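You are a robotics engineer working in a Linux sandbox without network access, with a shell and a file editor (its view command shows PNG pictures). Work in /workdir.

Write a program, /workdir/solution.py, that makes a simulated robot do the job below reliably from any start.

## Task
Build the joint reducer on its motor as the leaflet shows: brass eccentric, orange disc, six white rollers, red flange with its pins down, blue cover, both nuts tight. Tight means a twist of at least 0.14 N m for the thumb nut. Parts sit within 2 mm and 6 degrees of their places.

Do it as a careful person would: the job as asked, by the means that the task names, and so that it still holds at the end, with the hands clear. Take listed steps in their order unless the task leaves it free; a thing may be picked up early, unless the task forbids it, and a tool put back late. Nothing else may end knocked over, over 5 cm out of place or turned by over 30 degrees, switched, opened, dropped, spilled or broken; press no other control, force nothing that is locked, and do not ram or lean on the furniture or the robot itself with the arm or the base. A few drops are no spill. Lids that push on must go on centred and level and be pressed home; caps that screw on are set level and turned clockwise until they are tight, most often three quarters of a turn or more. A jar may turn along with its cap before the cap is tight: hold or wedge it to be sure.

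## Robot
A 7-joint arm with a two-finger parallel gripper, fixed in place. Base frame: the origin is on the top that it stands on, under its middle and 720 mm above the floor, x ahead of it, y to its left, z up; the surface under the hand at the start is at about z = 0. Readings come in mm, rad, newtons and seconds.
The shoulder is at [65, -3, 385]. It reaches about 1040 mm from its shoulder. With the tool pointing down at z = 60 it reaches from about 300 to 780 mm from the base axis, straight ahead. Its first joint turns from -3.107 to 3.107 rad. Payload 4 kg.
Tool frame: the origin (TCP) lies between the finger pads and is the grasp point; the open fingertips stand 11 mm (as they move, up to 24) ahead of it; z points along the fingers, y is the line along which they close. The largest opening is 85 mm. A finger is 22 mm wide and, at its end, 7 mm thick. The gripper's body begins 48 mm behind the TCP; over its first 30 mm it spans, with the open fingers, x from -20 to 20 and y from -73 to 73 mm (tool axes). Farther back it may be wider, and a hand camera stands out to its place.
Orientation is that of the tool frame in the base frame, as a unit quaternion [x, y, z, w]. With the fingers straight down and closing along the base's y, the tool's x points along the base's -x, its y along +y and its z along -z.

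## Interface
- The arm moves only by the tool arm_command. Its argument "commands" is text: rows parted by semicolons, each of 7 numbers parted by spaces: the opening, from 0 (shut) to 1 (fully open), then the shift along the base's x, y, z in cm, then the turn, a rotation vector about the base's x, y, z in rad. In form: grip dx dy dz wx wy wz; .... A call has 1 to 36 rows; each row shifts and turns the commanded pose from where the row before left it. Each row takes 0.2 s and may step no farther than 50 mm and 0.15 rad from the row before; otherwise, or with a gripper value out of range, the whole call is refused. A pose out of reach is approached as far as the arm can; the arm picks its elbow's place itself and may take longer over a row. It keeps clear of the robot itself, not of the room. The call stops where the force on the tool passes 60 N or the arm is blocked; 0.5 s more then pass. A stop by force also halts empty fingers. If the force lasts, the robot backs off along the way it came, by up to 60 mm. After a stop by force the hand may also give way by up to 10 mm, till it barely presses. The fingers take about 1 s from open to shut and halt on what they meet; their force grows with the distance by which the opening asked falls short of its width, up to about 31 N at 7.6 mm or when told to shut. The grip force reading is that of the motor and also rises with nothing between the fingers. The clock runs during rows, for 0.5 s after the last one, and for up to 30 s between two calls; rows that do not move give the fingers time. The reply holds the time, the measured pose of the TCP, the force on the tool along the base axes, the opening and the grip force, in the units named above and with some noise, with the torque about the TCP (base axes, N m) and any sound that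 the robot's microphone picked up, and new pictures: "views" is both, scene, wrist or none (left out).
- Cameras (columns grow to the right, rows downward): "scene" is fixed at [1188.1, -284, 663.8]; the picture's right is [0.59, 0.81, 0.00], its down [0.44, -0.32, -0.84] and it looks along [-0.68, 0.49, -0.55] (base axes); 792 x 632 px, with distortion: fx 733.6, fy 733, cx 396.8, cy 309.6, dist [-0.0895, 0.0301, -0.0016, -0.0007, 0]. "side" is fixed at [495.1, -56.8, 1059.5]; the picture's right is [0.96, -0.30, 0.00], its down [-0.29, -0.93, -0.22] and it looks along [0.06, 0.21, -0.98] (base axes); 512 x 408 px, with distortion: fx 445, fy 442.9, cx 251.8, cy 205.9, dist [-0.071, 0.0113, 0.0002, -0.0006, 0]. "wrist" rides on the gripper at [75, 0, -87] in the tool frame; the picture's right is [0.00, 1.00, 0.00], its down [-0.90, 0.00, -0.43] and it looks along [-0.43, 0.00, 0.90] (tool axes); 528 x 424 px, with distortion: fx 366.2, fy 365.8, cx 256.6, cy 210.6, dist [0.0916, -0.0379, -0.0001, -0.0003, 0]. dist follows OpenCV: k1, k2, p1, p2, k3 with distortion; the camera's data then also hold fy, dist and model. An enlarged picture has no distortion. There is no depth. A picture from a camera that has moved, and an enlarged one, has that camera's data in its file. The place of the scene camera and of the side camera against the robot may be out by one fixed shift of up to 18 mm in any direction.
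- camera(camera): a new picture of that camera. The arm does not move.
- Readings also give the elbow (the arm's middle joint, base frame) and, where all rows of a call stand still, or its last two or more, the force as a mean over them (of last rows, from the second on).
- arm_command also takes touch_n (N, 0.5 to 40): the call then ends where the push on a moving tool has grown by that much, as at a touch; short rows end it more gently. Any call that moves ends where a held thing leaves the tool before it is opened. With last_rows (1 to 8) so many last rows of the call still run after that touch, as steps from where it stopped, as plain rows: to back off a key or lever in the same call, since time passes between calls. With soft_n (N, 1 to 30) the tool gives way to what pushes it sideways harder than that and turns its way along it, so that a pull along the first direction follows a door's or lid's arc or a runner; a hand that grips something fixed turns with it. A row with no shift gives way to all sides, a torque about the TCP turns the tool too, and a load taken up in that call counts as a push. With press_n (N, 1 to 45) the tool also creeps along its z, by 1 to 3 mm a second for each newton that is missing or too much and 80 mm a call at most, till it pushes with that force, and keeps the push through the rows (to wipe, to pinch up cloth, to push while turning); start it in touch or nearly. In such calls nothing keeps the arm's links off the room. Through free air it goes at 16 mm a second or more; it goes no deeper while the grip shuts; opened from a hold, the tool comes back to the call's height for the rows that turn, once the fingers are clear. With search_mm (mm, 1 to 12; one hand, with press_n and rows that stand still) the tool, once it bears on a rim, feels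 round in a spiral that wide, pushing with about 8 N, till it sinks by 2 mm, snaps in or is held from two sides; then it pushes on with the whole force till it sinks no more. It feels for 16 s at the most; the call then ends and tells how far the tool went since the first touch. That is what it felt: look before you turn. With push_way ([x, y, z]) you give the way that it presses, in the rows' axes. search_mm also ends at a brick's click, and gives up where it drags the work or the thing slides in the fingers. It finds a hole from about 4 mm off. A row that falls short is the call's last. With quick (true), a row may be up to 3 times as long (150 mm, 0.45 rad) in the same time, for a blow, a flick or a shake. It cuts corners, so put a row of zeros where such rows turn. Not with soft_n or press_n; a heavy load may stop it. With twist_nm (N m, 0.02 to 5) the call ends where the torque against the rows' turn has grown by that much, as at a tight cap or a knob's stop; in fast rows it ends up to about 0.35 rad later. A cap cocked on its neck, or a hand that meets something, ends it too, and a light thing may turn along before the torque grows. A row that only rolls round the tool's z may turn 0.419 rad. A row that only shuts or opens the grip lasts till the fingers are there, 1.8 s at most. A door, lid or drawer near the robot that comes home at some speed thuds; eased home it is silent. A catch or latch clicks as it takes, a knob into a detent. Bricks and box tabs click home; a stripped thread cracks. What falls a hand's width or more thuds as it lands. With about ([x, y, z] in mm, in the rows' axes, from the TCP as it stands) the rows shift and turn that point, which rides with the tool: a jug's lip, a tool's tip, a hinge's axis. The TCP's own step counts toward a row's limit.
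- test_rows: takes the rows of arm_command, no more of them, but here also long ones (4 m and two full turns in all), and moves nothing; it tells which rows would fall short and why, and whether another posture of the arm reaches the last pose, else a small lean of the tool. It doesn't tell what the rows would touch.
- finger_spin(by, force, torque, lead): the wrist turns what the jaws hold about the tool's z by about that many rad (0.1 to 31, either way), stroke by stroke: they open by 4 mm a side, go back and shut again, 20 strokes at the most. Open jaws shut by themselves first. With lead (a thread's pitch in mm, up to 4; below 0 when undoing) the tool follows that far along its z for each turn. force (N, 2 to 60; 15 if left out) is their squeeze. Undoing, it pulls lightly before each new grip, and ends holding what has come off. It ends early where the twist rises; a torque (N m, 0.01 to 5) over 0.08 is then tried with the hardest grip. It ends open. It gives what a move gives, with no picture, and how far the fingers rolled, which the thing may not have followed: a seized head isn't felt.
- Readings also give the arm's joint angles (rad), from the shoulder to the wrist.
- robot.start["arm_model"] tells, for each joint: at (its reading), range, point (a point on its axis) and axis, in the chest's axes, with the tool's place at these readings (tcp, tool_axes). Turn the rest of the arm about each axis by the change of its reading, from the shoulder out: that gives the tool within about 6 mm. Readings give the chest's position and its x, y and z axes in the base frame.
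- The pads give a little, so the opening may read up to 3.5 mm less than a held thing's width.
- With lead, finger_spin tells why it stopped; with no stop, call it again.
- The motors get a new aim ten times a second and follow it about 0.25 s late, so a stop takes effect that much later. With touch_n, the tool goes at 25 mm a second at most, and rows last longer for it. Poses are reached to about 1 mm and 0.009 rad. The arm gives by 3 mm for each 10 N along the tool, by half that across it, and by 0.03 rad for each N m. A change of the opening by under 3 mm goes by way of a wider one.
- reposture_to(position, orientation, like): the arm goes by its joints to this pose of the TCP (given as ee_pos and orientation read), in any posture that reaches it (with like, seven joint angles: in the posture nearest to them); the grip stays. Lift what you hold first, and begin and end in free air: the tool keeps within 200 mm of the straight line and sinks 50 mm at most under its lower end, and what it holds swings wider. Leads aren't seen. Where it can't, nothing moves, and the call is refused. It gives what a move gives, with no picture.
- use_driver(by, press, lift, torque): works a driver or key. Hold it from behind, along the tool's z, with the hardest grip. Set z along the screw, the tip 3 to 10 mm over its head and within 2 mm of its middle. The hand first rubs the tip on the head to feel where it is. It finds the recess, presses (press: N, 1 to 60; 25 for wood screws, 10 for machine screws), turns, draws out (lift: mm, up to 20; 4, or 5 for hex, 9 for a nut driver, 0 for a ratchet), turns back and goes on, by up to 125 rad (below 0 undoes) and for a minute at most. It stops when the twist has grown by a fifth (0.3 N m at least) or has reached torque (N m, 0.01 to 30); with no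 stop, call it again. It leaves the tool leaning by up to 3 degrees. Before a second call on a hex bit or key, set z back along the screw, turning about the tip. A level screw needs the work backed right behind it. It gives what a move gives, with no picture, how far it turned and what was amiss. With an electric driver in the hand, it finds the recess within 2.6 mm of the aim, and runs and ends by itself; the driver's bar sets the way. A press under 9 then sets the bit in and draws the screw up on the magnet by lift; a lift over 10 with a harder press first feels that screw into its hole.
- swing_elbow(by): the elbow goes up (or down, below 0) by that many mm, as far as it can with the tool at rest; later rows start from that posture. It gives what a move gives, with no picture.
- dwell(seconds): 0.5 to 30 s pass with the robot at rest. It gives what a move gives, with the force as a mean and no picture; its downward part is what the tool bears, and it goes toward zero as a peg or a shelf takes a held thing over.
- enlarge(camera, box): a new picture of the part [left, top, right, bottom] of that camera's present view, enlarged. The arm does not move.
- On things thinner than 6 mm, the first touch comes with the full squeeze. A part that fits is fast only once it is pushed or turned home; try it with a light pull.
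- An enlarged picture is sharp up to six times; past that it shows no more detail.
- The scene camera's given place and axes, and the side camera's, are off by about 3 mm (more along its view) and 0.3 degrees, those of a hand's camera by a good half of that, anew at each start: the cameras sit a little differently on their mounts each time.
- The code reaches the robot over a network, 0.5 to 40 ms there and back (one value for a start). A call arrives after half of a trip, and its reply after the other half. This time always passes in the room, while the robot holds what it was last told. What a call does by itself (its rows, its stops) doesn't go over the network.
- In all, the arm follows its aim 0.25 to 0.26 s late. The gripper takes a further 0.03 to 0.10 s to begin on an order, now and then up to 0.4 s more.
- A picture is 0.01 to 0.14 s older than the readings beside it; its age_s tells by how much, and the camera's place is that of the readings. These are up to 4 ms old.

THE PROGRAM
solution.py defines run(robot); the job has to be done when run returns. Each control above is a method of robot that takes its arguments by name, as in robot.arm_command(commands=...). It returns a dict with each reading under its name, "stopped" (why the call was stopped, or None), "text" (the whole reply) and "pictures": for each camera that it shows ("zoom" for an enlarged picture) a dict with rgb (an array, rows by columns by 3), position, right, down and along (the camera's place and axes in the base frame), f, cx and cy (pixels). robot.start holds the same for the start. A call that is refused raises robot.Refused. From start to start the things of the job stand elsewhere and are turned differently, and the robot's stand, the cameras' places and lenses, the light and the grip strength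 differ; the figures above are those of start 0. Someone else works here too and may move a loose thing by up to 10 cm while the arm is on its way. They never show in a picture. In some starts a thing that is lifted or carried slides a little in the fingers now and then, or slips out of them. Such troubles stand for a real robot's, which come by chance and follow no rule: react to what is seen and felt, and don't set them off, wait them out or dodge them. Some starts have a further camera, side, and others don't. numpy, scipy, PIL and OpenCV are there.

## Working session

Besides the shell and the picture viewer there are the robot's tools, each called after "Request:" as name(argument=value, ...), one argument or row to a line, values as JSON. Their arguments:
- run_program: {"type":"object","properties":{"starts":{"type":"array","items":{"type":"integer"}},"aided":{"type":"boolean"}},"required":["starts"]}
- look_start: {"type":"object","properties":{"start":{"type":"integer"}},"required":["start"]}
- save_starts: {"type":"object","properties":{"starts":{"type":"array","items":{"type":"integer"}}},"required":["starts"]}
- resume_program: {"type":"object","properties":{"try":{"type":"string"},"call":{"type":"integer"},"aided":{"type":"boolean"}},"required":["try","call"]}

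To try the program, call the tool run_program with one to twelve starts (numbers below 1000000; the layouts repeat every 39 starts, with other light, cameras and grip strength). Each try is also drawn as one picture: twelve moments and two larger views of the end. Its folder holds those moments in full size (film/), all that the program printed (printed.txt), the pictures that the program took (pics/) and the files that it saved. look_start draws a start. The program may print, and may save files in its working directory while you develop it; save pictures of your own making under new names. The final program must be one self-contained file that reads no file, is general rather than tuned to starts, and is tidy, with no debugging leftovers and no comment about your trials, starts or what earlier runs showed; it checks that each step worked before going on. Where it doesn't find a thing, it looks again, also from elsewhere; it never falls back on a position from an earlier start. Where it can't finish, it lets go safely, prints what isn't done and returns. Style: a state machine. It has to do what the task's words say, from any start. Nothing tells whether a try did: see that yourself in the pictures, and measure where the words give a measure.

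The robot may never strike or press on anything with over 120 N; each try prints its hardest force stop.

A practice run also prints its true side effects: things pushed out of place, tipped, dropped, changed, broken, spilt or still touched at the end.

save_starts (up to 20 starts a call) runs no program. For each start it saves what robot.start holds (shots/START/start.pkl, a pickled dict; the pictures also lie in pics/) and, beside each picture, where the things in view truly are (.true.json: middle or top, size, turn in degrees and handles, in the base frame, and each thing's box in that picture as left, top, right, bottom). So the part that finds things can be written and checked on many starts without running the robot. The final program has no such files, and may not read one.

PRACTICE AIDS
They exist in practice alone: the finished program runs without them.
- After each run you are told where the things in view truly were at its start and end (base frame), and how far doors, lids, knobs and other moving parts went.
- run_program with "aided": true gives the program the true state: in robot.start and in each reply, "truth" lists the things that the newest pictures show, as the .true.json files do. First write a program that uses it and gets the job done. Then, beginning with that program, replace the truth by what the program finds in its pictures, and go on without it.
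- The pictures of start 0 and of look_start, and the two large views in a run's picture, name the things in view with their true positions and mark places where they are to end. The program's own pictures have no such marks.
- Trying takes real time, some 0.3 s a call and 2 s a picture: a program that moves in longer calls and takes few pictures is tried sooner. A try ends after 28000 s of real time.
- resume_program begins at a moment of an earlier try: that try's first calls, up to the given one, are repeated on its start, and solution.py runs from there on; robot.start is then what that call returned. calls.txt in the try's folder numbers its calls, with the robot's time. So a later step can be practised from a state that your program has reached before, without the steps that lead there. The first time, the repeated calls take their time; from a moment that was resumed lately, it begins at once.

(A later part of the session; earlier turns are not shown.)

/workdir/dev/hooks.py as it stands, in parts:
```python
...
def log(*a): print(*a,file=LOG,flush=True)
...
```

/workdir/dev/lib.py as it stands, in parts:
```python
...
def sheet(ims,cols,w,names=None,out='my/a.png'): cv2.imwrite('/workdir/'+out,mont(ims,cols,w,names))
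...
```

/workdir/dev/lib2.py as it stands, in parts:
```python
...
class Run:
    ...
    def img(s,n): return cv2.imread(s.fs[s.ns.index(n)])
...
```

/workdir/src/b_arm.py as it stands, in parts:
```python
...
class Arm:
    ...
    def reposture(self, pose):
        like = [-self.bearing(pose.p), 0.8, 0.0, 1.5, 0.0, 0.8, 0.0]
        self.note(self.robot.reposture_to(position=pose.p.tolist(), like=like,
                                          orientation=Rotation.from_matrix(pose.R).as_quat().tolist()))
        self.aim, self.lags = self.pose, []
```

Request:
run_program(
  starts=[215,219,205,217,201,32,18,16],
  aided=true,
)

```text
start 215: the program ran to its end; ended at 99 s after 56 calls; force stops 0; side effects: none; picture: runs/019_start215/film.png
truly, at the start (base frame, mm): brass eccentric middle [640.0, -184.0, 6.0], turned -117.0 degrees; lobed disc middle [493.0, -164.0, 22.0], turned -6.0 degrees; ring roller middle [392.0, 41.0, 10.0], turned -139.0 degrees; ring roller middle [435.0, 123.0, 10.0], turned 150.0 degrees; ring roller middle [205.0, 140.0, 10.0], turned -30.0 degrees; ring roller middle [315.0, -173.0, 10.0], turned 37.0 degrees; ring roller middle [241.0, -152.0, 10.0], turned 11.0 degrees; ring roller middle [555.0, 19.0, 10.0], turned 37.0 degrees; output flange middle [472.0, 37.0, 20.0], turned -176.0 degrees; reducer cover middle [697.0, -246.0, 9.0], turned 131.0 degrees; thumb nut middle [353.0, 234.0, 13.0], turned -125.0 degrees; thumb nut middle [146.0, 132.0, 13.0], turned -100.0 degrees; disc holder middle [483.0, -194.0, 11.0], turned -21.0 degrees
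truly, at the end (base frame, mm): brass eccentric middle [640.0, -184.0, 6.0], turned -117.0 degrees; lobed disc middle [493.0, -164.0, 22.0], turned -6.0 degrees; ring roller middle [392.0, 41.0, 10.0], turned -139.0 degrees; ring roller middle [435.0, 123.0, 10.0], turned 150.0 degrees; ring roller middle [205.0, 140.0, 10.0], turned -30.0 degrees; ring roller middle [315.0, -173.0, 10.0], turned 37.0 degrees; ring roller middle [241.0, -152.0, 10.0], turned 11.0 degrees; ring roller middle [555.0, 19.0, 10.0], turned 37.0 degrees; output flange middle [472.0, 37.0, 20.0], turned -176.0 degrees; reducer cover middle [697.0, -246.0, 9.0], turned 131.0 degrees; thumb nut middle [353.0, 234.0, 13.0], turned -125.0 degrees; thumb nut middle [146.0, 132.0, 13.0], turned -100.0 degrees; disc holder middle [483.0, -194.0, 11.0], turned -21.0 degrees; peg holder middle [301.0, 74.0, 8.0], turned -45.0 degrees; reducer leaflet middle [591.0, 221.0, 133.0], turned -45.0 degrees; power connector middle [166.0, 173.0, 11.0], turned -50.0 degrees
Not done: eccentric, disc, roller, roller, roller, roller, roller, roller, flange, cover, nut, nut
calls 56 cpu 32

start 219: the program ran to its end; ended at 104 s after 65 calls; force stops 0; side effects: none; picture: runs/019_start219/film.png
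truly, at the start (base frame, mm): brass eccentric middle [512.0, -272.0, 6.0], turned -99.0 degrees; lobed disc middle [642.0, -281.0, 22.0], turned -47.0 degrees; ring roller middle [395.0, -279.0, 10.0], turned 101.0 degrees; ring roller middle [406.0, -48.0, 19.0], turned 93.0 degrees; ring roller middle [570.0, -91.0, 10.0], turned 0.0 degrees; ring roller middle [298.0, -212.0, 10.0], turned -88.0 degrees; ring roller middle [548.0, -378.0, 10.0], turned 11.0 degrees; ring roller middle [612.0, -118.0, 10.0], turned -52.0 degrees; output flange middle [655.0, -162.0, 20.0], turned 11.0 degrees; reducer cover middle [752.0, -365.0, 9.0], turned -45.0 degrees; thumb nut middle [551.0, -30.0, 13.0], turned -167.0 degrees; thumb nut middle [213.0, -94.0, 13.0], turned 92.0 degrees; reducer leaflet middle [687.0, 32.0, 133.0], turned -43.0 degrees; peg holder middle [371.0, -67.0, 8.0], turned -45.0 degrees; disc holder middle [615.0, -297.0, 11.0], turned -62.0 degrees
truly, at the end (base frame, mm): brass eccentric middle [512.0, -272.0, 6.0], turned -99.0 degrees; lobed disc middle [642.0, -281.0, 22.0], turned -47.0 degrees; ring roller middle [395.0, -279.0, 10.0], turned 101.0 degrees; ring roller middle [406.0, -48.0, 19.0], turned 93.0 degrees; ring roller middle [570.0, -91.0, 10.0], turned 0.0 degrees; ring roller middle [298.0, -212.0, 10.0], turned -88.0 degrees; ring roller middle [548.0, -378.0, 10.0], turned 11.0 degrees; ring roller middle [612.0, -118.0, 10.0], turned -52.0 degrees; output flange middle [655.0, -162.0, 20.0], turned 11.0 degrees; reducer cover middle [752.0, -365.0, 9.0], turned -45.0 degrees; thumb nut middle [551.0, -30.0, 13.0], turned -167.0 degrees; thumb nut middle [213.0, -94.0, 13.0], turned 92.0 degrees; disc holder middle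 [615.0, -297.0, 11.0], turned -62.0 degrees; reducer leaflet middle [687.0, 32.0, 133.0], turned -43.0 degrees; peg holder middle [371.0, -67.0, 8.0], turned -45.0 degrees
Not done: eccentric, disc, roller, roller, roller, roller, roller, roller, flange, cover, nut, nut
calls 65 cpu 44

start 205: the program ran to its end; ended at 97 s after 62 calls; force stops 0; side effects: none; picture: runs/019_start205/film.png
truly, at the start (base frame, mm): brass eccentric middle [712.0, 183.0, 9.0], turned 174.0 degrees; lobed disc middle [713.0, 297.0, 22.0], turned 15.0 degrees; ring roller middle [538.0, 135.0, 10.0], turned 70.0 degrees; ring roller middle [505.0, 92.0, 10.0], turned 72.0 degrees; ring roller middle [517.0, 350.0, 10.0], turned 92.0 degrees; ring roller middle [564.0, 172.0, 10.0], turned 64.0 degrees; ring roller middle [629.0, 270.0, 18.0], turned 112.0 degrees; ring roller middle [682.0, 134.0, 10.0], turned 56.0 degrees; output flange middle [764.0, 72.0, 20.0], turned 128.0 degrees; reducer cover middle [846.0, 393.0, 9.0], turned -48.0 degrees; thumb nut middle [539.0, 406.0, 13.0], turned 77.0 degrees; thumb nut middle [575.0, 361.0, 13.0], turned -9.0 degrees
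truly, at the end (base frame, mm): brass eccentric middle [712.0, 183.0, 9.0], turned 174.0 degrees; lobed disc middle [713.0, 297.0, 22.0], turned 15.0 degrees; ring roller middle [538.0, 135.0, 10.0], turned 70.0 degrees; ring roller middle [505.0, 92.0, 10.0], turned 72.0 degrees; ring roller middle [517.0, 350.0, 10.0], turned 92.0 degrees; ring roller middle [564.0, 172.0, 10.0], turned 64.0 degrees; ring roller middle [629.0, 270.0, 18.0], turned 112.0 degrees; ring roller middle [682.0, 134.0, 10.0], turned 56.0 degrees; output flange middle [764.0, 72.0, 20.0], turned 128.0 degrees; reducer cover middle [846.0, 393.0, 9.0], turned -48.0 degrees; thumb nut middle [539.0, 406.0, 13.0], turned 77.0 degrees; thumb nut middle [575.0, 361.0, 13.0], turned -9.0 degrees; disc holder middle [715.0, 266.0, 11.0], turned 0.0 degrees; peg holder middle [410.0, 265.0, 8.0], turned 0.0 degrees
Not done: eccentric, disc, roller, roller, roller, roller, roller, roller, flange, cover, nut, nut
calls 62 cpu 38

start 217: the program ran to its end; ended at 88 s after 57 calls; force stops 0; side effects: none; picture: runs/019_start217/film.png
truly, at the start (base frame, mm): brass eccentric middle [578.0, 78.0, 6.0], turned 147.0 degrees; lobed disc middle [856.0, 281.0, 22.0], turned 18.0 degrees; ring roller middle [771.0, 183.0, 10.0], turned -69.0 degrees; ring roller middle [632.0, 324.0, 10.0], turned -122.0 degrees; ring roller middle [805.0, 62.0, 10.0], turned -32.0 degrees; ring roller middle [544.0, 269.0, 10.0], turned 51.0 degrees; ring roller middle [384.0, 237.0, 10.0], turned 173.0 degrees; ring roller middle [787.0, 236.0, 10.0], turned 58.0 degrees; output flange middle [696.0, 49.0, 20.0], turned -50.0 degrees; reducer cover middle [714.0, 335.0, 9.0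], turned 172.0 degrees; thumb nut middle [587.0, 281.0, 13.0], turned 74.0 degrees; thumb nut middle [583.0, 347.0, 13.0], turned 122.0 degrees; peg holder middle [496.0, 137.0, 8.0], turned -15.0 degrees; power connector middle [345.0, 190.0, 11.0], turned -5.0 degrees; motor connector middle [290.0, 175.0, 11.0], turned 3.0 degrees
truly, at the end (base frame, mm): brass eccentric middle [578.0, 78.0, 6.0], turned 147.0 degrees; lobed disc middle [856.0, 281.0, 22.0], turned 18.0 degrees; ring roller middle [771.0, 183.0, 10.0], turned -69.0 degrees; ring roller middle [632.0, 324.0, 10.0], turned -122.0 degrees; ring roller middle [805.0, 62.0, 10.0], turned -32.0 degrees; ring roller middle [544.0, 269.0, 10.0], turned 51.0 degrees; ring roller middle [384.0, 237.0, 10.0], turned 173.0 degrees; ring roller middle [787.0, 236.0, 10.0], turned 58.0 degrees; output flange middle [696.0, 49.0, 20.0], turned -50.0 degrees; reducer cover middle [714.0, 335.0, 9.0], turned 172.0 degrees; thumb nut middle [587.0, 281.0, 13.0], turned 74.0 degrees; thumb nut middle [583.0, 347.0, 13.0], turned 122.0 degrees; peg holder middle [496.0, 137.0, 8.0], turned -15.0 degrees; disc holder middle [859.0, 249.0, 11.0], turned 3.0 degrees; power connector middle [345.0, 190.0, 11.0], turned -5.0 degrees
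Not done: eccentric, disc, roller, roller, roller, roller, roller, roller, flange, cover, nut, nut
calls 57 cpu 39

start 201: the program ran to its end; ended at 102 s after 57 calls; force stops 0; side effects: none; picture: runs/019_start201/film.png
truly, at the start (base frame, mm): brass eccentric middle [891.0, 191.0, 6.0], turned -19.0 degrees; lobed disc middle [710.0, 249.0, 22.0], turned 18.0 degrees; ring roller middle [382.0, 282.0, 19.0], turned 5.0 degrees; ring roller middle [596.0, 73.0, 10.0], turned 80.0 degrees; ring roller middle [566.0, 119.0, 10.0], turned -54.0 degrees; ring roller middle [310.0, 132.0, 10.0], turned -43.0 degrees; ring roller middle [527.0, 101.0, 10.0], turned -86.0 degrees; ring roller middle [462.0, 51.0, 10.0], turned -66.0 degrees; output flange middle [704.0, 84.0, 20.0], turned 178.0 degrees; reducer cover middle [850.0, 287.0, 9.0], turned 125.0 degrees; thumb nut middle [521.0, 56.0, 13.0], turned -52.0 degrees; thumb nut middle [453.0, 337.0, 13.0], turned -32.0 degrees
truly, at the end (base frame, mm): brass eccentric middle [891.0, 191.0, 6.0], turned -19.0 degrees; lobed disc middle [710.0, 249.0, 22.0], turned 18.0 degrees; ring roller middle [382.0, 282.0, 19.0], turned 5.0 degrees; ring roller middle [596.0, 73.0, 10.0], turned 80.0 degrees; ring roller middle [566.0, 119.0, 10.0], turned -54.0 degrees; ring roller middle [310.0, 132.0, 10.0], turned -43.0 degrees; ring roller middle [527.0, 101.0, 10.0], turned -86.0 degrees; ring roller middle [462.0, 51.0, 10.0], turned -66.0 degrees; output flange middle [704.0, 84.0, 20.0], turned 178.0 degrees; reducer cover middle [850.0, 287.0, 9.0], turned 125.0 degrees; thumb nut middle [521.0, 56.0, 13.0], turned -52.0 degrees; thumb nut middle [453.0, 337.0, 13.0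], turned -32.0 degrees; disc holder middle [713.0, 218.0, 11.0], turned 3.0 degrees; peg holder middle [407.0, 219.0, 8.0], turned 1.0 degrees; reducer leaflet middle [535.0, 450.0, 133.0], turned -2.0 degrees
Not done: eccentric, disc, roller, roller, roller, roller, roller, roller, flange, cover, nut, nut
calls 57 cpu 40

start 32: the program ran to its end; ended at 96 s after 61 calls; force stops 0; side effects: none; picture: runs/019_start32/film.png
truly, at the start (base frame, mm): brass eccentric middle [793.0, 133.0, 6.0], turned -159.0 degrees; lobed disc middle [690.0, 268.0, 22.0], turned 24.0 degrees; ring roller middle [503.0, 164.0, 10.0], turned -127.0 degrees; ring roller middle [426.0, 366.0, 10.0], turned -147.0 degrees; ring roller middle [562.0, 392.0, 10.0], turned -6.0 degrees; ring roller middle [609.0, 282.0, 7.0], turned -88.0 degrees; ring roller middle [621.0, 248.0, 10.0], turned -173.0 degrees; ring roller middle [452.0, 292.0, 7.0], turned 84.0 degrees; output flange middle [574.0, 155.0, 20.0], turned -71.0 degrees; reducer cover middle [834.0, 262.0, 9.0], turned 34.0 degrees; thumb nut middle [393.0, 147.0, 13.0], turned 4.0 degrees; thumb nut middle [303.0, 83.0, 13.0], turned -10.0 degrees
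truly, at the end (base frame, mm): brass eccentric middle [793.0, 133.0, 6.0], turned -159.0 degrees; lobed disc middle [690.0, 268.0, 22.0], turned 24.0 degrees; ring roller middle [503.0, 164.0, 10.0], turned -127.0 degrees; ring roller middle [426.0, 366.0, 10.0], turned -147.0 degrees; ring roller middle [562.0, 392.0, 10.0], turned -6.0 degrees; ring roller middle [609.0, 282.0, 7.0], turned -88.0 degrees; ring roller middle [621.0, 248.0, 10.0], turned -173.0 degrees; ring roller middle [452.0, 292.0, 7.0], turned 84.0 degrees; output flange middle [544.0, 72.0, 20.0], turned -74.0 degrees; reducer cover middle [834.0, 262.0, 9.0], turned 34.0 degrees; thumb nut middle [393.0, 147.0, 13.0], turned 4.0 degrees; thumb nut middle [303.0, 83.0, 13.0], turned -10.0 degrees; disc holder middle [696.0, 237.0, 11.0], turned 9.0 degrees; peg holder middle [360.0, 265.0, 8.0], turned 0.0 degrees; reducer leaflet middle [594.0, 544.0, 133.0], turned -2.0 degrees; power connector middle [195.0, 240.0, 11.0], turned -5.0 degrees
Not done: eccentric, disc, roller, roller, roller, roller, roller, roller, flange, cover, nut, nut
calls 61 cpu 43

start 18: the program ran to its end; ended at 76 s after 45 calls; force stops 0; side effects: none; picture: runs/019_start18/film.png
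truly, at the start (base frame, mm): brass eccentric middle [525.0, 406.0, 6.0], turned 109.0 degrees; lobed disc middle [764.0, 214.0, 22.0], turned 22.0 degrees; ring roller middle [597.0, 102.0, 10.0], turned -174.0 degrees; ring roller middle [463.0, 115.0, 10.0], turned 86.0 degrees; ring roller middle [665.0, 361.0, 10.0], turned 40.0 degrees; ring roller middle [494.0, 77.0, 10.0], turned 0.0 degrees; ring roller middle [420.0, 306.0, 19.0], turned 159.0 degrees; ring roller middle [685.0, 163.0, 10.0], turned 76.0 degrees; output flange middle [944.0, 176.0, 20.0], turned 138.0 degrees; reducer cover middle [904.0, 333.0, 9.0], turned -22.0 degrees; thumb nut middle [544.0, 312.0, 13.0], turned 131.0 degrees; thumb nut middle [716.0, 303.0, 13.0], turned 5.0 degrees; mainboard leaflet middle [95.0, 579.0, 133.0], turned 0.0 degrees; plug-in relay middle [245.0, 310.0, 17.0], turned 6.0 degrees; motor connector middle [240.0, 225.0, 11.0], turned 3.0 degrees; power connector middle [295.0, 240.0, 11.0], turned -5.0 degrees
truly, at the end (base frame, mm): brass eccentric middle [525.0, 406.0, 6.0], turned 109.0 degrees; lobed disc middle [764.0, 214.0, 22.0], turned 22.0 degrees; ring roller middle [597.0, 102.0, 10.0], turned -174.0 degrees; ring roller middle [463.0, 115.0, 10.0], turned 86.0 degrees; ring roller middle [665.0, 361.0, 10.0], turned 40.0 degrees; ring roller middle [494.0, 77.0, 10.0], turned 0.0 degrees; ring roller middle [420.0, 306.0, 19.0], turned 159.0 degrees; ring roller middle [685.0, 163.0, 10.0], turned 76.0 degrees; output flange middle [944.0, 176.0, 20.0], turned 138.0 degrees; reducer cover middle [904.0, 333.0, 9.0], turned -22.0 degrees; thumb nut middle [544.0, 312.0, 13.0], turned 131.0 degrees; thumb nut middle [716.0, 303.0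, 13.0], turned 5.0 degrees; disc holder middle [769.0, 182.0, 11.0], turned 7.0 degrees; reducer leaflet middle [688.0, 548.0, 133.0], turned 5.0 degrees
Not done: eccentric, disc, roller, roller, roller, roller, roller, roller, flange, cover, nut, nut
calls 44 cpu 37 0:start:y there; nothing moved

start 16: the program ran to its end; ended at 119 s after 73 calls; force stops 0; side effects: none; picture: runs/019_start16/film.png
truly, at the start (base frame, mm): brass eccentric middle [300.0, -383.0, 6.0], turned 23.0 degrees; lobed disc middle [256.0, -611.0, 22.0], turned -70.0 degrees; ring roller middle [339.0, -551.0, 10.0], turned -116.0 degrees; ring roller middle [381.0, -531.0, 10.0], turned 144.0 degrees; ring roller middle [339.0, -518.0, 10.0], turned 80.0 degrees; ring roller middle [428.0, -410.0, 10.0], turned -136.0 degrees; ring roller middle [163.0, -195.0, 10.0], turned 116.0 degrees; ring roller middle [129.0, -467.0, 10.0], turned -137.0 degrees; output flange middle [404.0, -660.0, 20.0], turned -129.0 degrees; reducer cover middle [73.0, -645.0, 9.0], turned -1.0 degrees; thumb nut middle [47.0, -386.0, 13.0], turned 159.0 degrees; thumb nut middle [69.0, -451.0, 13.0], turned -72.0 degrees
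truly, at the end (base frame, mm): brass eccentric middle [300.0, -383.0, 6.0], turned 23.0 degrees; lobed disc middle [256.0, -611.0, 22.0], turned -70.0 degrees; ring roller middle [339.0, -551.0, 10.0], turned -116.0 degrees; ring roller middle [381.0, -531.0, 10.0], turned 144.0 degrees; ring roller middle [339.0, -518.0, 10.0], turned 80.0 degrees; ring roller middle [428.0, -410.0, 10.0], turned -136.0 degrees; ring roller middle [163.0, -195.0, 10.0], turned 116.0 degrees; ring roller middle [129.0, -467.0, 10.0], turned -137.0 degrees; output flange middle [404.0, -660.0, 20.0], turned -129.0 degrees; reducer cover middle [73.0, -645.0, 9.0], turned -1.0 degrees; thumb nut middle [47.0, -386.0, 13.0], turned 159.0 degrees; thumb nut middle [69.0, -451.0, 13.0], turned -72.0 degrees; disc holder middle [225.0, -615.0, 11.0], turned -85.0 degrees; reducer leaflet middle [565.0, -484.0, 133.0], turned -90.0 degrees; peg holder middle [265.0, -310.0, 8.0], turned -90.0 degrees
Not done: eccentric, disc, roller, roller, roller, roller, roller, roller, flange, cover, nut, nut
calls 72 cpu 53 0:start:y there; nothing moved
```

```bash
cd /workdir/dev && export OMP_NUM_THREADS=1 OPENBLAS_NUM_THREADS=1; sed -i 's/like = \[-self.bearing/like = [self.bearing/' ../src/b_arm.py; for r in ../runs/019*; do echo $r; grep "UNTWIST\|motor\|FL" $r/log.txt | cut -c1-200 | tr '\n' ';'; echo; done; grep stock ../runs/019_start32/log.txt; grep "survey" ../runs/019*/log.txt | cut -c12-200
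python3 - <<'EOF'
from lib2 import *
ims=[];nm=[]
for n in (215,205,217,32,16):
    R=Run(f'019_start{n}'); fl=eval([l for l in open(f'/workdir/runs/019_start{n}/log.txt') if l.startswith('FL')][0][2:])
    for s,h,a,b in fl[1:]: 
        if h in(None,1.2): ims.append(R.img(b)); nm.append(f'{n} {s} {h}')
sheet(ims[:16],4,350,nm[:16])
EOF
```

```text
../runs/019_start16
   UNTWIST [ -62.7 -430.4  331.6] [-1.8  0.4  0.1  1.6 -0.   1.1 -1.3];1-20 [0] find_motor 28s ;20-29 [0] measure_motor 3s ;FL [(0, None, 59, 60), (-0.9, None, 62, 63), (-1.15, None, 65, 66), (-1.15, 1.2, 68, 69), (-1.15, -1.2, 71, 72)];
../runs/019_start18
   UNTWIST [191.1 416.9 333.9] [ 1.2  0.4 -0.1  1.6  0.   1.1  1.8];1-4 [0] find_motor 4s ;4-13 [0] measure_motor 3s ;FL [(0, None, 43, 44)];
../runs/019_start201
   UNTWIST [552.5 -96.9 333.1] [ 0.3  0.6  0.9  1.4 -0.5  1.3 -2.5];2-5 [0] find_motor 5s ;5-14 [0] measure_motor 3s ;FL [(0, None, 44, 45), (-0.9, None, 47, 48), (-1.15, None, 50, 51), (-1.15, 1.2, 53, 54), (-1.15, -1.2, 56, 57)];
../runs/019_start205
   UNTWIST [543.4  -3.1 362.7] [-0.5  0.6 -0.9  1.4  0.5  1.4  2.7];2-9 [0] find_motor 10s ;9-18 [0] measure_motor 3s ;FL [(0, None, 48, 49), (-0.9, None, 51, 52), (-1.15, None, 54, 55), (-1.15, 1.2, 57, 58), (-1.15, -1.2, 61, 62)];
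../runs/019_start215
   UNTWIST [ 312.1 -424.4  314.3] [-1.   0.5  0.   1.5 -0.   1.1 -2.1];2-5 [0] find_motor 5s ;   UNTWIST [410.5 -52.6 172.1] [ 0.7  0.9  1.3  2.2 -1.1  1.  -0.6];5-17 [0] measure_motor 3s ;FL [(0, None, 43, 44), (-0.9, None, 46, 47), (-1.15, None, 49, 50), (-1.15, 1.2, 52, 53), (-1.15, -1.2, 55, 56)];
../runs/019_start217
   UNTWIST [459.2   2.9 370. ] [ 2.2 -0.7  1.5  1.7  0.7  1.5  2.4];2-5 [0] find_motor 5s ;5-14 [0] measure_motor 3s ;FL [(0, None, 44, 45), (-0.9, None, 47, 48), (-1.15, None, 50, 51), (-1.15, 1.2, 53, 54), (-1.15, -1.2, 56, 57)];
../runs/019_start219
   UNTWIST [ 524.1 -146.7  332.3] [ 0.2  0.6  0.8  1.5 -0.4  1.3 -2.5];2-13 [0] find_motor 18s ;13-22 [0] measure_motor 3s ;FL [(0, None, 52, 53), (-0.9, None, 55, 56), (-1.15, None, 58, 59), (-1.15, 1.2, 61, 62), (-1.15, -1.2, 64, 65)];
../runs/019_start32
   UNTWIST [543.1   5.3 358.5] [-0.5  0.6 -0.9  1.4  0.5  1.4  2.7];2-9 [0] find_motor 10s ;9-18 [0] measure_motor 3s ;FL [(0, None, 48, 49), (-0.9, None, 51, 52), (-1.15, None, 54, 55), (-1.15, 1.2, 57, 58), (-1.15, -1.2, 60, 61)];
   stock + cove[834 262  10]t0s83 flan[574 156  21]t0s73 disc[ 124 -121   28]t90s93 ecce[792 134   8]t0s74 ecce[968 465  11]t64s63 roll[691 269  10]t0s54 nut[532 690  14]t24s63 clut[719 576   0] roll[801 603  12]t28s44 clut[598 517   0] clut[725 475   0] clut[193 242   0] clut[600 610   0] clut[646 598   0] clut[139 228   0]  - 
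_start16/log.txt:29-57 [0] survey 19s moto[ 255 -476    0]t0s100 leaf[ 470 -484    0]t0s66 leaf[484  56   0]t0s81 peg [ 265 -310    0]t0s84 disc[ 225 -616    0]t0s75 ground3362
_start18/log.txt:13-41 [0] survey 28s moto[624 254   0]t0s100 leaf[696 450   0]t0s74 leaf[ 93 482   0]t0s82 peg [442 288   0]t0s74 disc[768 181   0]t0s78 ground3895
_start201/log.txt:14-42 [0] survey 29s moto[574 204   0]t0s100 leaf[531 352   0]t0s76 leaf[ 43 432   0]t0s82 peg [407 218   0]t0s82 disc[713 217   0]t0s78 ground3221
_start205/log.txt:18-46 [0] survey 22s moto[575 257   0]t0s100 leaf[527 471   0]t0s78 leaf[ 44 485   0]t0s83 peg [410 267   0]t0s83 disc[715 267   0]t0s80 ground4135
_start215/log.txt:17-41 [0] survey 20s moto[411 -49   0]t0s100 leaf[523 152   0]t0s72 leaf[197 487   0]t0s63 peg [302  74   0]t0s77 disc[ 484 -194    0]t0s78 ground3241
_start217/log.txt:14-42 [0] survey 29s moto[674 204   0]t0s100 leaf[688 412   0]t0s79 peg [494 137   0]t0s82 disc[858 249   0]t0s76 ground2597
_start219/log.txt:22-50 [0] survey 21s moto[ 481 -191    0]t0s100 leaf[621 -39   0]t0s74 leaf[268 347   0]t0s81 peg [371 -67   0]t0s82 disc[ 615 -298    0]t0s73 ground2712
_start32/log.txt:18-46 [0] survey 27s moto[525 256   0]t0s100 peg [360 266   0]t0s68 ground5123
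```

View /workdir/my/a.png

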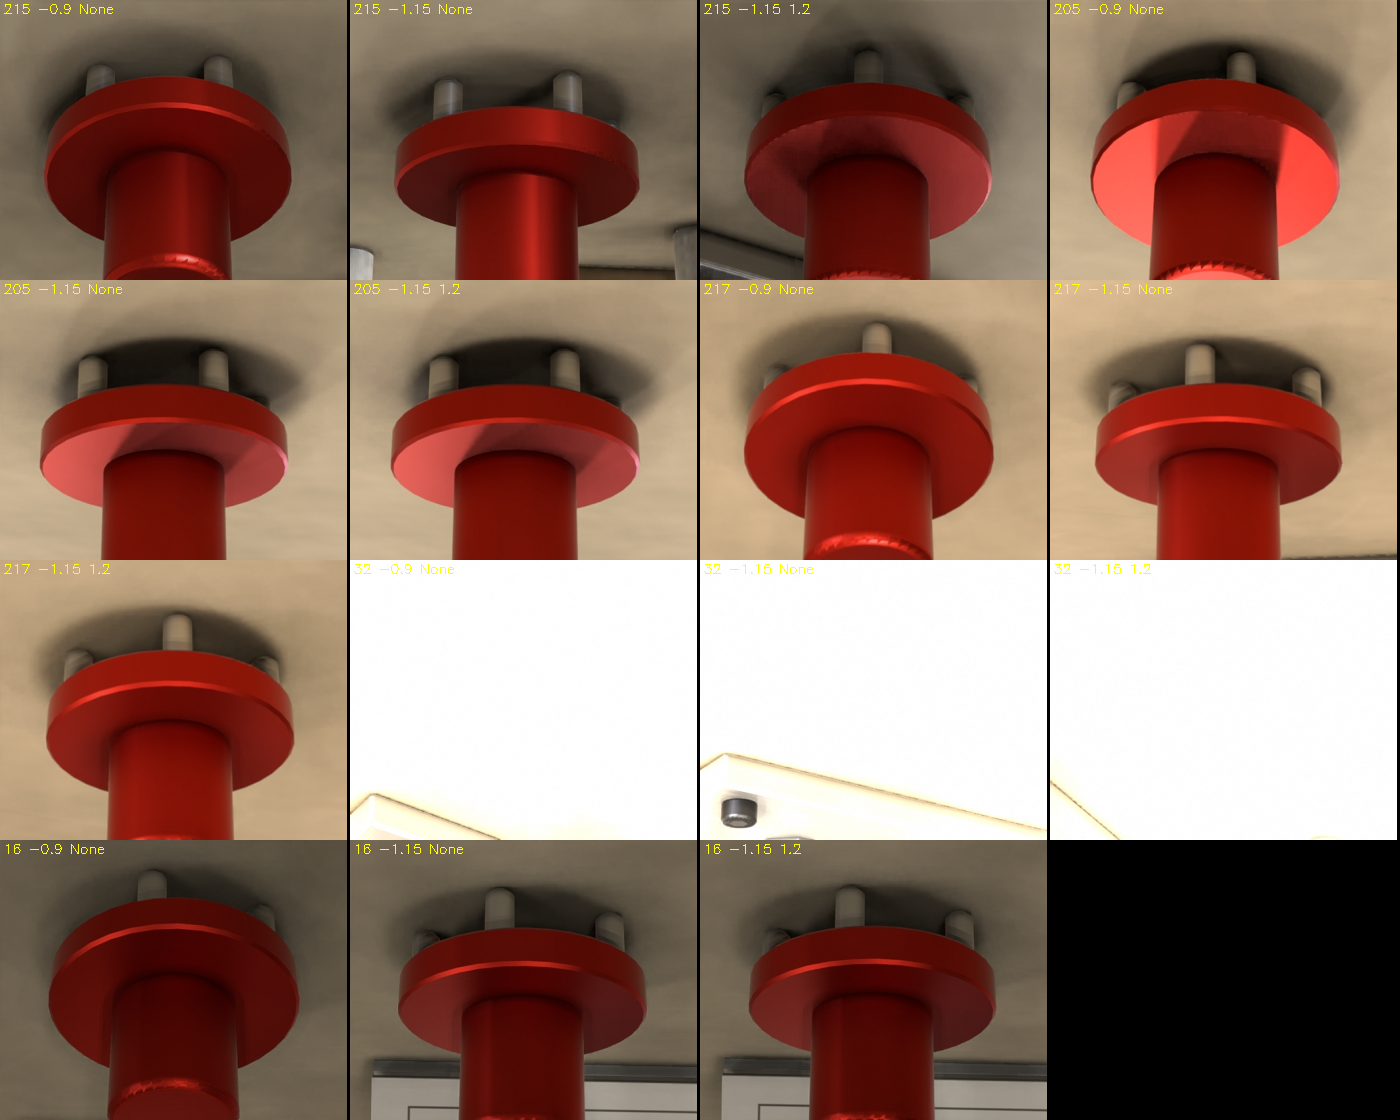

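```bash
cd /workdir; wc -l src/*.py; cat src/a_base.py src/b_arm.py
```

```text
  116 src/a_base.py
  150 src/b_arm.py
  271 src/c_shapes.py
  180 src/d_vision.py
  239 src/e_find.py
  175 src/f_bench.py
  185 src/g_plan.py
  321 src/h_job.py
 1637 total
"""Builds the joint reducer on its motor: eccentric, disc, six rollers, flange, cover, two thumb nuts.

Lengths are in mm and angles in rad, in the robot's base frame unless said otherwise.
"""
from contextlib import suppress
from dataclasses import dataclass, field, replace
from functools import cached_property, lru_cache
from itertools import islice, product

import cv2
import numpy as np
from scipy import ndimage, optimize
from scipy.spatial.transform import Rotation

TAU = 2 * np.pi
UP = np.array([0.0, 0.0, 1.0])


class Trouble(Exception):
    """A step did not work out; the state machine decides what to do about it."""


class NoWay(Trouble):
    """The hand cannot be brought to a pose."""


class Dropped(Trouble):
    """The part has left the fingers."""


# ---------------------------------------------------------------- geometry

def unit(v):
    v = np.asarray(v, float)
    return v / np.maximum(np.linalg.norm(v, axis=-1, keepdims=True), 1e-9)


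def wrap(angle, period=TAU):
    return (angle + period / 2) % period - period / 2


def turn(vector):
    return cv2.Rodrigues(np.asarray(vector, float))[0]


def turn_z(angle):
    return turn(UP * angle)


def turn_of(matrix):
    return Rotation.from_matrix(matrix).as_rotvec()


def flat(angle):
    """The level unit vector at this azimuth."""
    return np.array([np.cos(angle), np.sin(angle), 0.0])


def azimuth(v):
    return np.arctan2(v[1], v[0])


def angle_between(a, b):
    return np.arctan2(np.linalg.norm(np.cross(a, b)), np.dot(a, b))


def swing(a, b):
    """The shortest turn, as a rotation vector, that takes direction a to b."""
    axis = np.cross(a, b)
    if np.linalg.norm(axis) < 1e-9:
        axis = np.cross(a, flat(1.0))
    return unit(axis) * angle_between(a, b)


def apart(a, b):
    """The level distance between two points."""
    return np.hypot(a[0] - b[0], a[1] - b[1])


def at_height(point, z):
    return np.array([point[0], point[1], z], float)


@dataclass(frozen=True)
class Pose:
    p: np.ndarray
    R: np.ndarray = field(default_factory=lambda: np.eye(3))

    def __matmul__(self, other):
        if isinstance(other, Pose):
            return Pose(self.p + self.R @ other.p, self.R @ other.R)
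        return self.p + np.asarray(other, float) @ self.R.T

    def inverse(self):
        return Pose(-self.R.T @ self.p, self.R.T)

    def shifted(self, by):
        return Pose(self.p + by, self.R)

    def turned(self, vector):
        return Pose(self.p, turn(vector) @ self.R)

    @property
    def axis(self):
        return self.R[:, 2]

    @property
    def yaw(self):
        """The turn about the vertical that is left once the z axis is swung to the vertical."""
        vertical = UP if self.axis[2] >= 0 else -UP
        return azimuth(turn(swing(self.axis, vertical)) @ self.R[:, 0])


def nudged(pose, change):
    """The pose after a small shift and turn, both in the base frame."""
    return Pose(pose.p + change[:3], turn(change[3:6]) @ pose.R)


# ---------------------------------------------------------------- arm

UPPER_ARM, FOREARM, HAND_LENGTH = 420.8, 314.4, 309.5
FULL_OPENING = 85.0
CAMERA_SLANT = 0.4447
CAMERA_IN_TOOL = Pose(np.array([75.0, 0.0, -87.0]), turn([0, -CAMERA_SLANT, 0]) @ turn_z(np.pi / 2))
STILL = (np.zeros(3), np.zeros(3))


def tool_turn(heading, lean=0.0):
    """Fingers down with the camera's side toward heading; lean swings the fingertips that way too."""
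    return turn_z(heading) @ turn([0, -lean, 0]) @ np.diag([1.0, -1.0, -1.0])


def lean_and_heading(pose):
    lean = swing(-UP, pose.axis)
    return lean, azimuth(turn(-lean) @ pose.R[:, 0])


def stated_camera(picture):
    axes = np.column_stack([picture["right"], picture["down"], picture["along"]])
    return Pose(np.array(picture["position"], float), Rotation.from_matrix(axes).as_matrix())


class Arm:
    """Moves the tool and keeps the latest readings, brought in line with the places given for the hand camera."""

    def __init__(self, robot):
        self.robot = robot
        self.bias = np.zeros(6)
        self.note(robot.start)
        true = stated_camera(robot.start["pictures"]["wrist"]) @ CAMERA_IN_TOOL.inverse()
        self.bias = np.concatenate([true.p - self.pose.p, turn_of(true.R @ self.pose.R.T)])
        self.note(robot.start)
        self.aim, self.lags = self.pose, []
        self.shoulder = np.array(robot.start["chest position"]) + at_height(robot.start["arm_model"]["point"][0], 0)
        self.opening, self.load_width = FULL_OPENING, 0.0

    def note(self, reply):
        read = Pose(np.array(reply["ee_pos"], float), Rotation.from_quat(reply["orientation"]).as_matrix())
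        self.pose = nudged(read, self.bias)
        self.force = np.array(reply["force"], float)
        self.width = reply["gripper_width"]
        self.joints = np.array(reply["joint angles"])
        return reply

    def bearing(self, point):
        return azimuth(point - self.shoulder)

    def posture(self, pose):
        """With the elbow up: the wrist's reach, the upper arm's tilt, the wrist's bend forward and aside, and its roll."""
        span = pose.p - HAND_LENGTH * pose.axis - self.shoulder
        reach = np.linalg.norm(span)
        at_wrist, at_shoulder = (np.arccos(np.clip((near ** 2 + reach ** 2 - far ** 2) / (2 * near * reach), -1, 1))
                                 for near, far in ((FOREARM, UPPER_ARM), (UPPER_ARM, FOREARM)))
        normal = flat(azimuth(span) + np.pi / 2)
        forearm = turn(normal * at_wrist) @ span / reach
        bend = swing(forearm, pose.axis)
        forward, aside = bend @ normal, np.cross(normal, bend) @ forearm
        hinge = unit(bend) if forward > 0.1 else normal
        roll = np.arctan2(np.cross(hinge, pose.R[:, 1]) @ pose.axis, -hinge @ pose.R[:, 1])
        return reach, angle_between(UP, span) - at_shoulder, forward, aside, roll

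    def ease(self, pose):
        """How far a pose is from the arm's limits: 1 is comfortable, below 0 is to be avoided."""
        reach, tilt, forward, aside, roll = self.posture(pose)
        unbent = (forward - 0.12) / 0.4
        if reach > 620 and abs(aside) < 0.2 and forward > -0.4:
            unbent = max(unbent, 0.3)
        return min(1.0, unbent, (729 - reach) / 30, (reach - 255) / 40, (tilt - 0.05) / 0.3, (1.95 - np.hypot(forward, aside)) / 0.2,
                   (apart(pose.p - HAND_LENGTH * pose.axis, self.shoulder) - 130) / 60, (2.7 - abs(roll)) / 0.5)

    def path(self, start, goal, step=45.0, arc=False):
        """Poses from start to goal, straight or in an arc round the base; the tool rolls the way its joint allows."""
        (lean, heading), (last_lean, last_heading) = lean_and_heading(start), lean_and_heading(goal)
        bearing, last_bearing = self.bearing(start.p), self.bearing(goal.p)
        sweep = wrap(last_bearing - bearing)
        roll = wrap(last_heading - heading)
        if abs(roll) > 0.5:
            roll = wrap(last_heading - last_bearing) - wrap(heading - bearing) + sweep
        radius, last_radius = apart(start.p, self.shoulder), apart(goal.p, self.shoulder)
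        length = np.linalg.norm(goal.p - start.p) + arc * 0.3 * abs(sweep) * max(radius, last_radius)
        count = int(max(1, np.ceil(length / step), np.ceil((abs(roll) + np.linalg.norm(last_lean - lean)) / 0.14)))
        poses = []
        for t in np.arange(1, count + 1) / count:
            point = start.p + t * (goal.p - start.p)
            if arc:
                point = at_height(self.shoulder + (radius + t * (last_radius - radius)) * flat(bearing + t * sweep), point[2])
            poses.append(Pose(point, turn(lean + t * (last_lean - lean)) @ tool_turn(heading + t * roll)))
        return poses

    def send(self, rows, **options):
        """Runs rows of (shift, turn) with the present opening; returns why they were stopped, or None."""
        grip = self.opening / FULL_OPENING
        text = "; ".join(" ".join(f"{x:.5f}" for x in (grip, *np.divide(shift, 10), *spin)) for shift, spin in rows)
        stopped = self.note(self.robot.arm_command(commands=text, **options))["stopped"]
        for shift, spin in rows:
            self.aim = self.aim.shifted(shift).turned(spin)
        if not stopped and self.off(self.aim, 4.0, 0.03):
            self.note(self.robot.dwell(seconds=1.0))
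        if stopped or self.off(self.aim, 8.0, 0.06):
            self.aim, self.lags = self.pose, []
        else:
            far = np.linalg.norm(np.sum([shift for shift, _ in rows], axis=0)) > 70
            self.lags = [*([] if far else self.lags[-3:]), (*(self.aim.p - self.pose.p), *turn_of(self.aim.R @ self.pose.R.T))]
        if self.width < 0.55 * self.load_width - 1:
            raise Dropped("the part slipped out of the fingers")
        return stopped

    def off(self, pose, distance, angle):
        return np.linalg.norm(pose.p - self.pose.p) > distance or np.linalg.norm(turn_of(pose.R @ self.pose.R.T)) > angle

    def follow(self, poses, **options):
        rows = [(b.p - a.p, turn_of(b.R @ a.R.T)) for a, b in zip([self.aim, *poses], poses)]
        for i in range(0, len(rows), 36):
            stopped = self.send(rows[i:i + 36], **options)
            if stopped:
                return stopped
        return None

    def move(self, goal, step=45.0, **options):
        return self.follow(self.path(self.aim, goal, step), **options)

    def correct(self, goal, step=10.0, **options):
        """Moves to the goal, allowing for how far the tool has lately stayed behind its aim."""
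        return self.move(nudged(goal, np.mean(self.lags or [np.zeros(6)], axis=0)), step, **options)

    def grip(self, opening):
        self.opening, self.load_width = float(np.clip(opening, 0, FULL_OPENING)), 0.0
        self.send([STILL])
        return self.width

    def spin(self, **options):
        """Turns what the fingers hold, stroke by stroke, and lets go; returns why it stopped, or None."""
        self.load_width = 0.0
        reply = self.note(self.robot.finger_spin(**options))
        self.aim, self.lags, self.opening = self.pose, [], self.width
        return reply["stopped"]

    def twisted(self):
        """Whether the elbow or the wrist has swung out of the usual posture."""
        return self.joints[5] < -0.5 or np.any(abs(self.joints[[2, 4, 6]]) > (1.3, 2.0, 2.9))

    def reposture(self, pose):
        like = [self.bearing(pose.p), 0.8, 0.0, 1.5, 0.0, 0.8, 0.0]
        self.note(self.robot.reposture_to(position=pose.p.tolist(), like=like,
                                          orientation=Rotation.from_matrix(pose.R).as_quat().tolist()))
        self.aim, self.lags = self.pose, []
```

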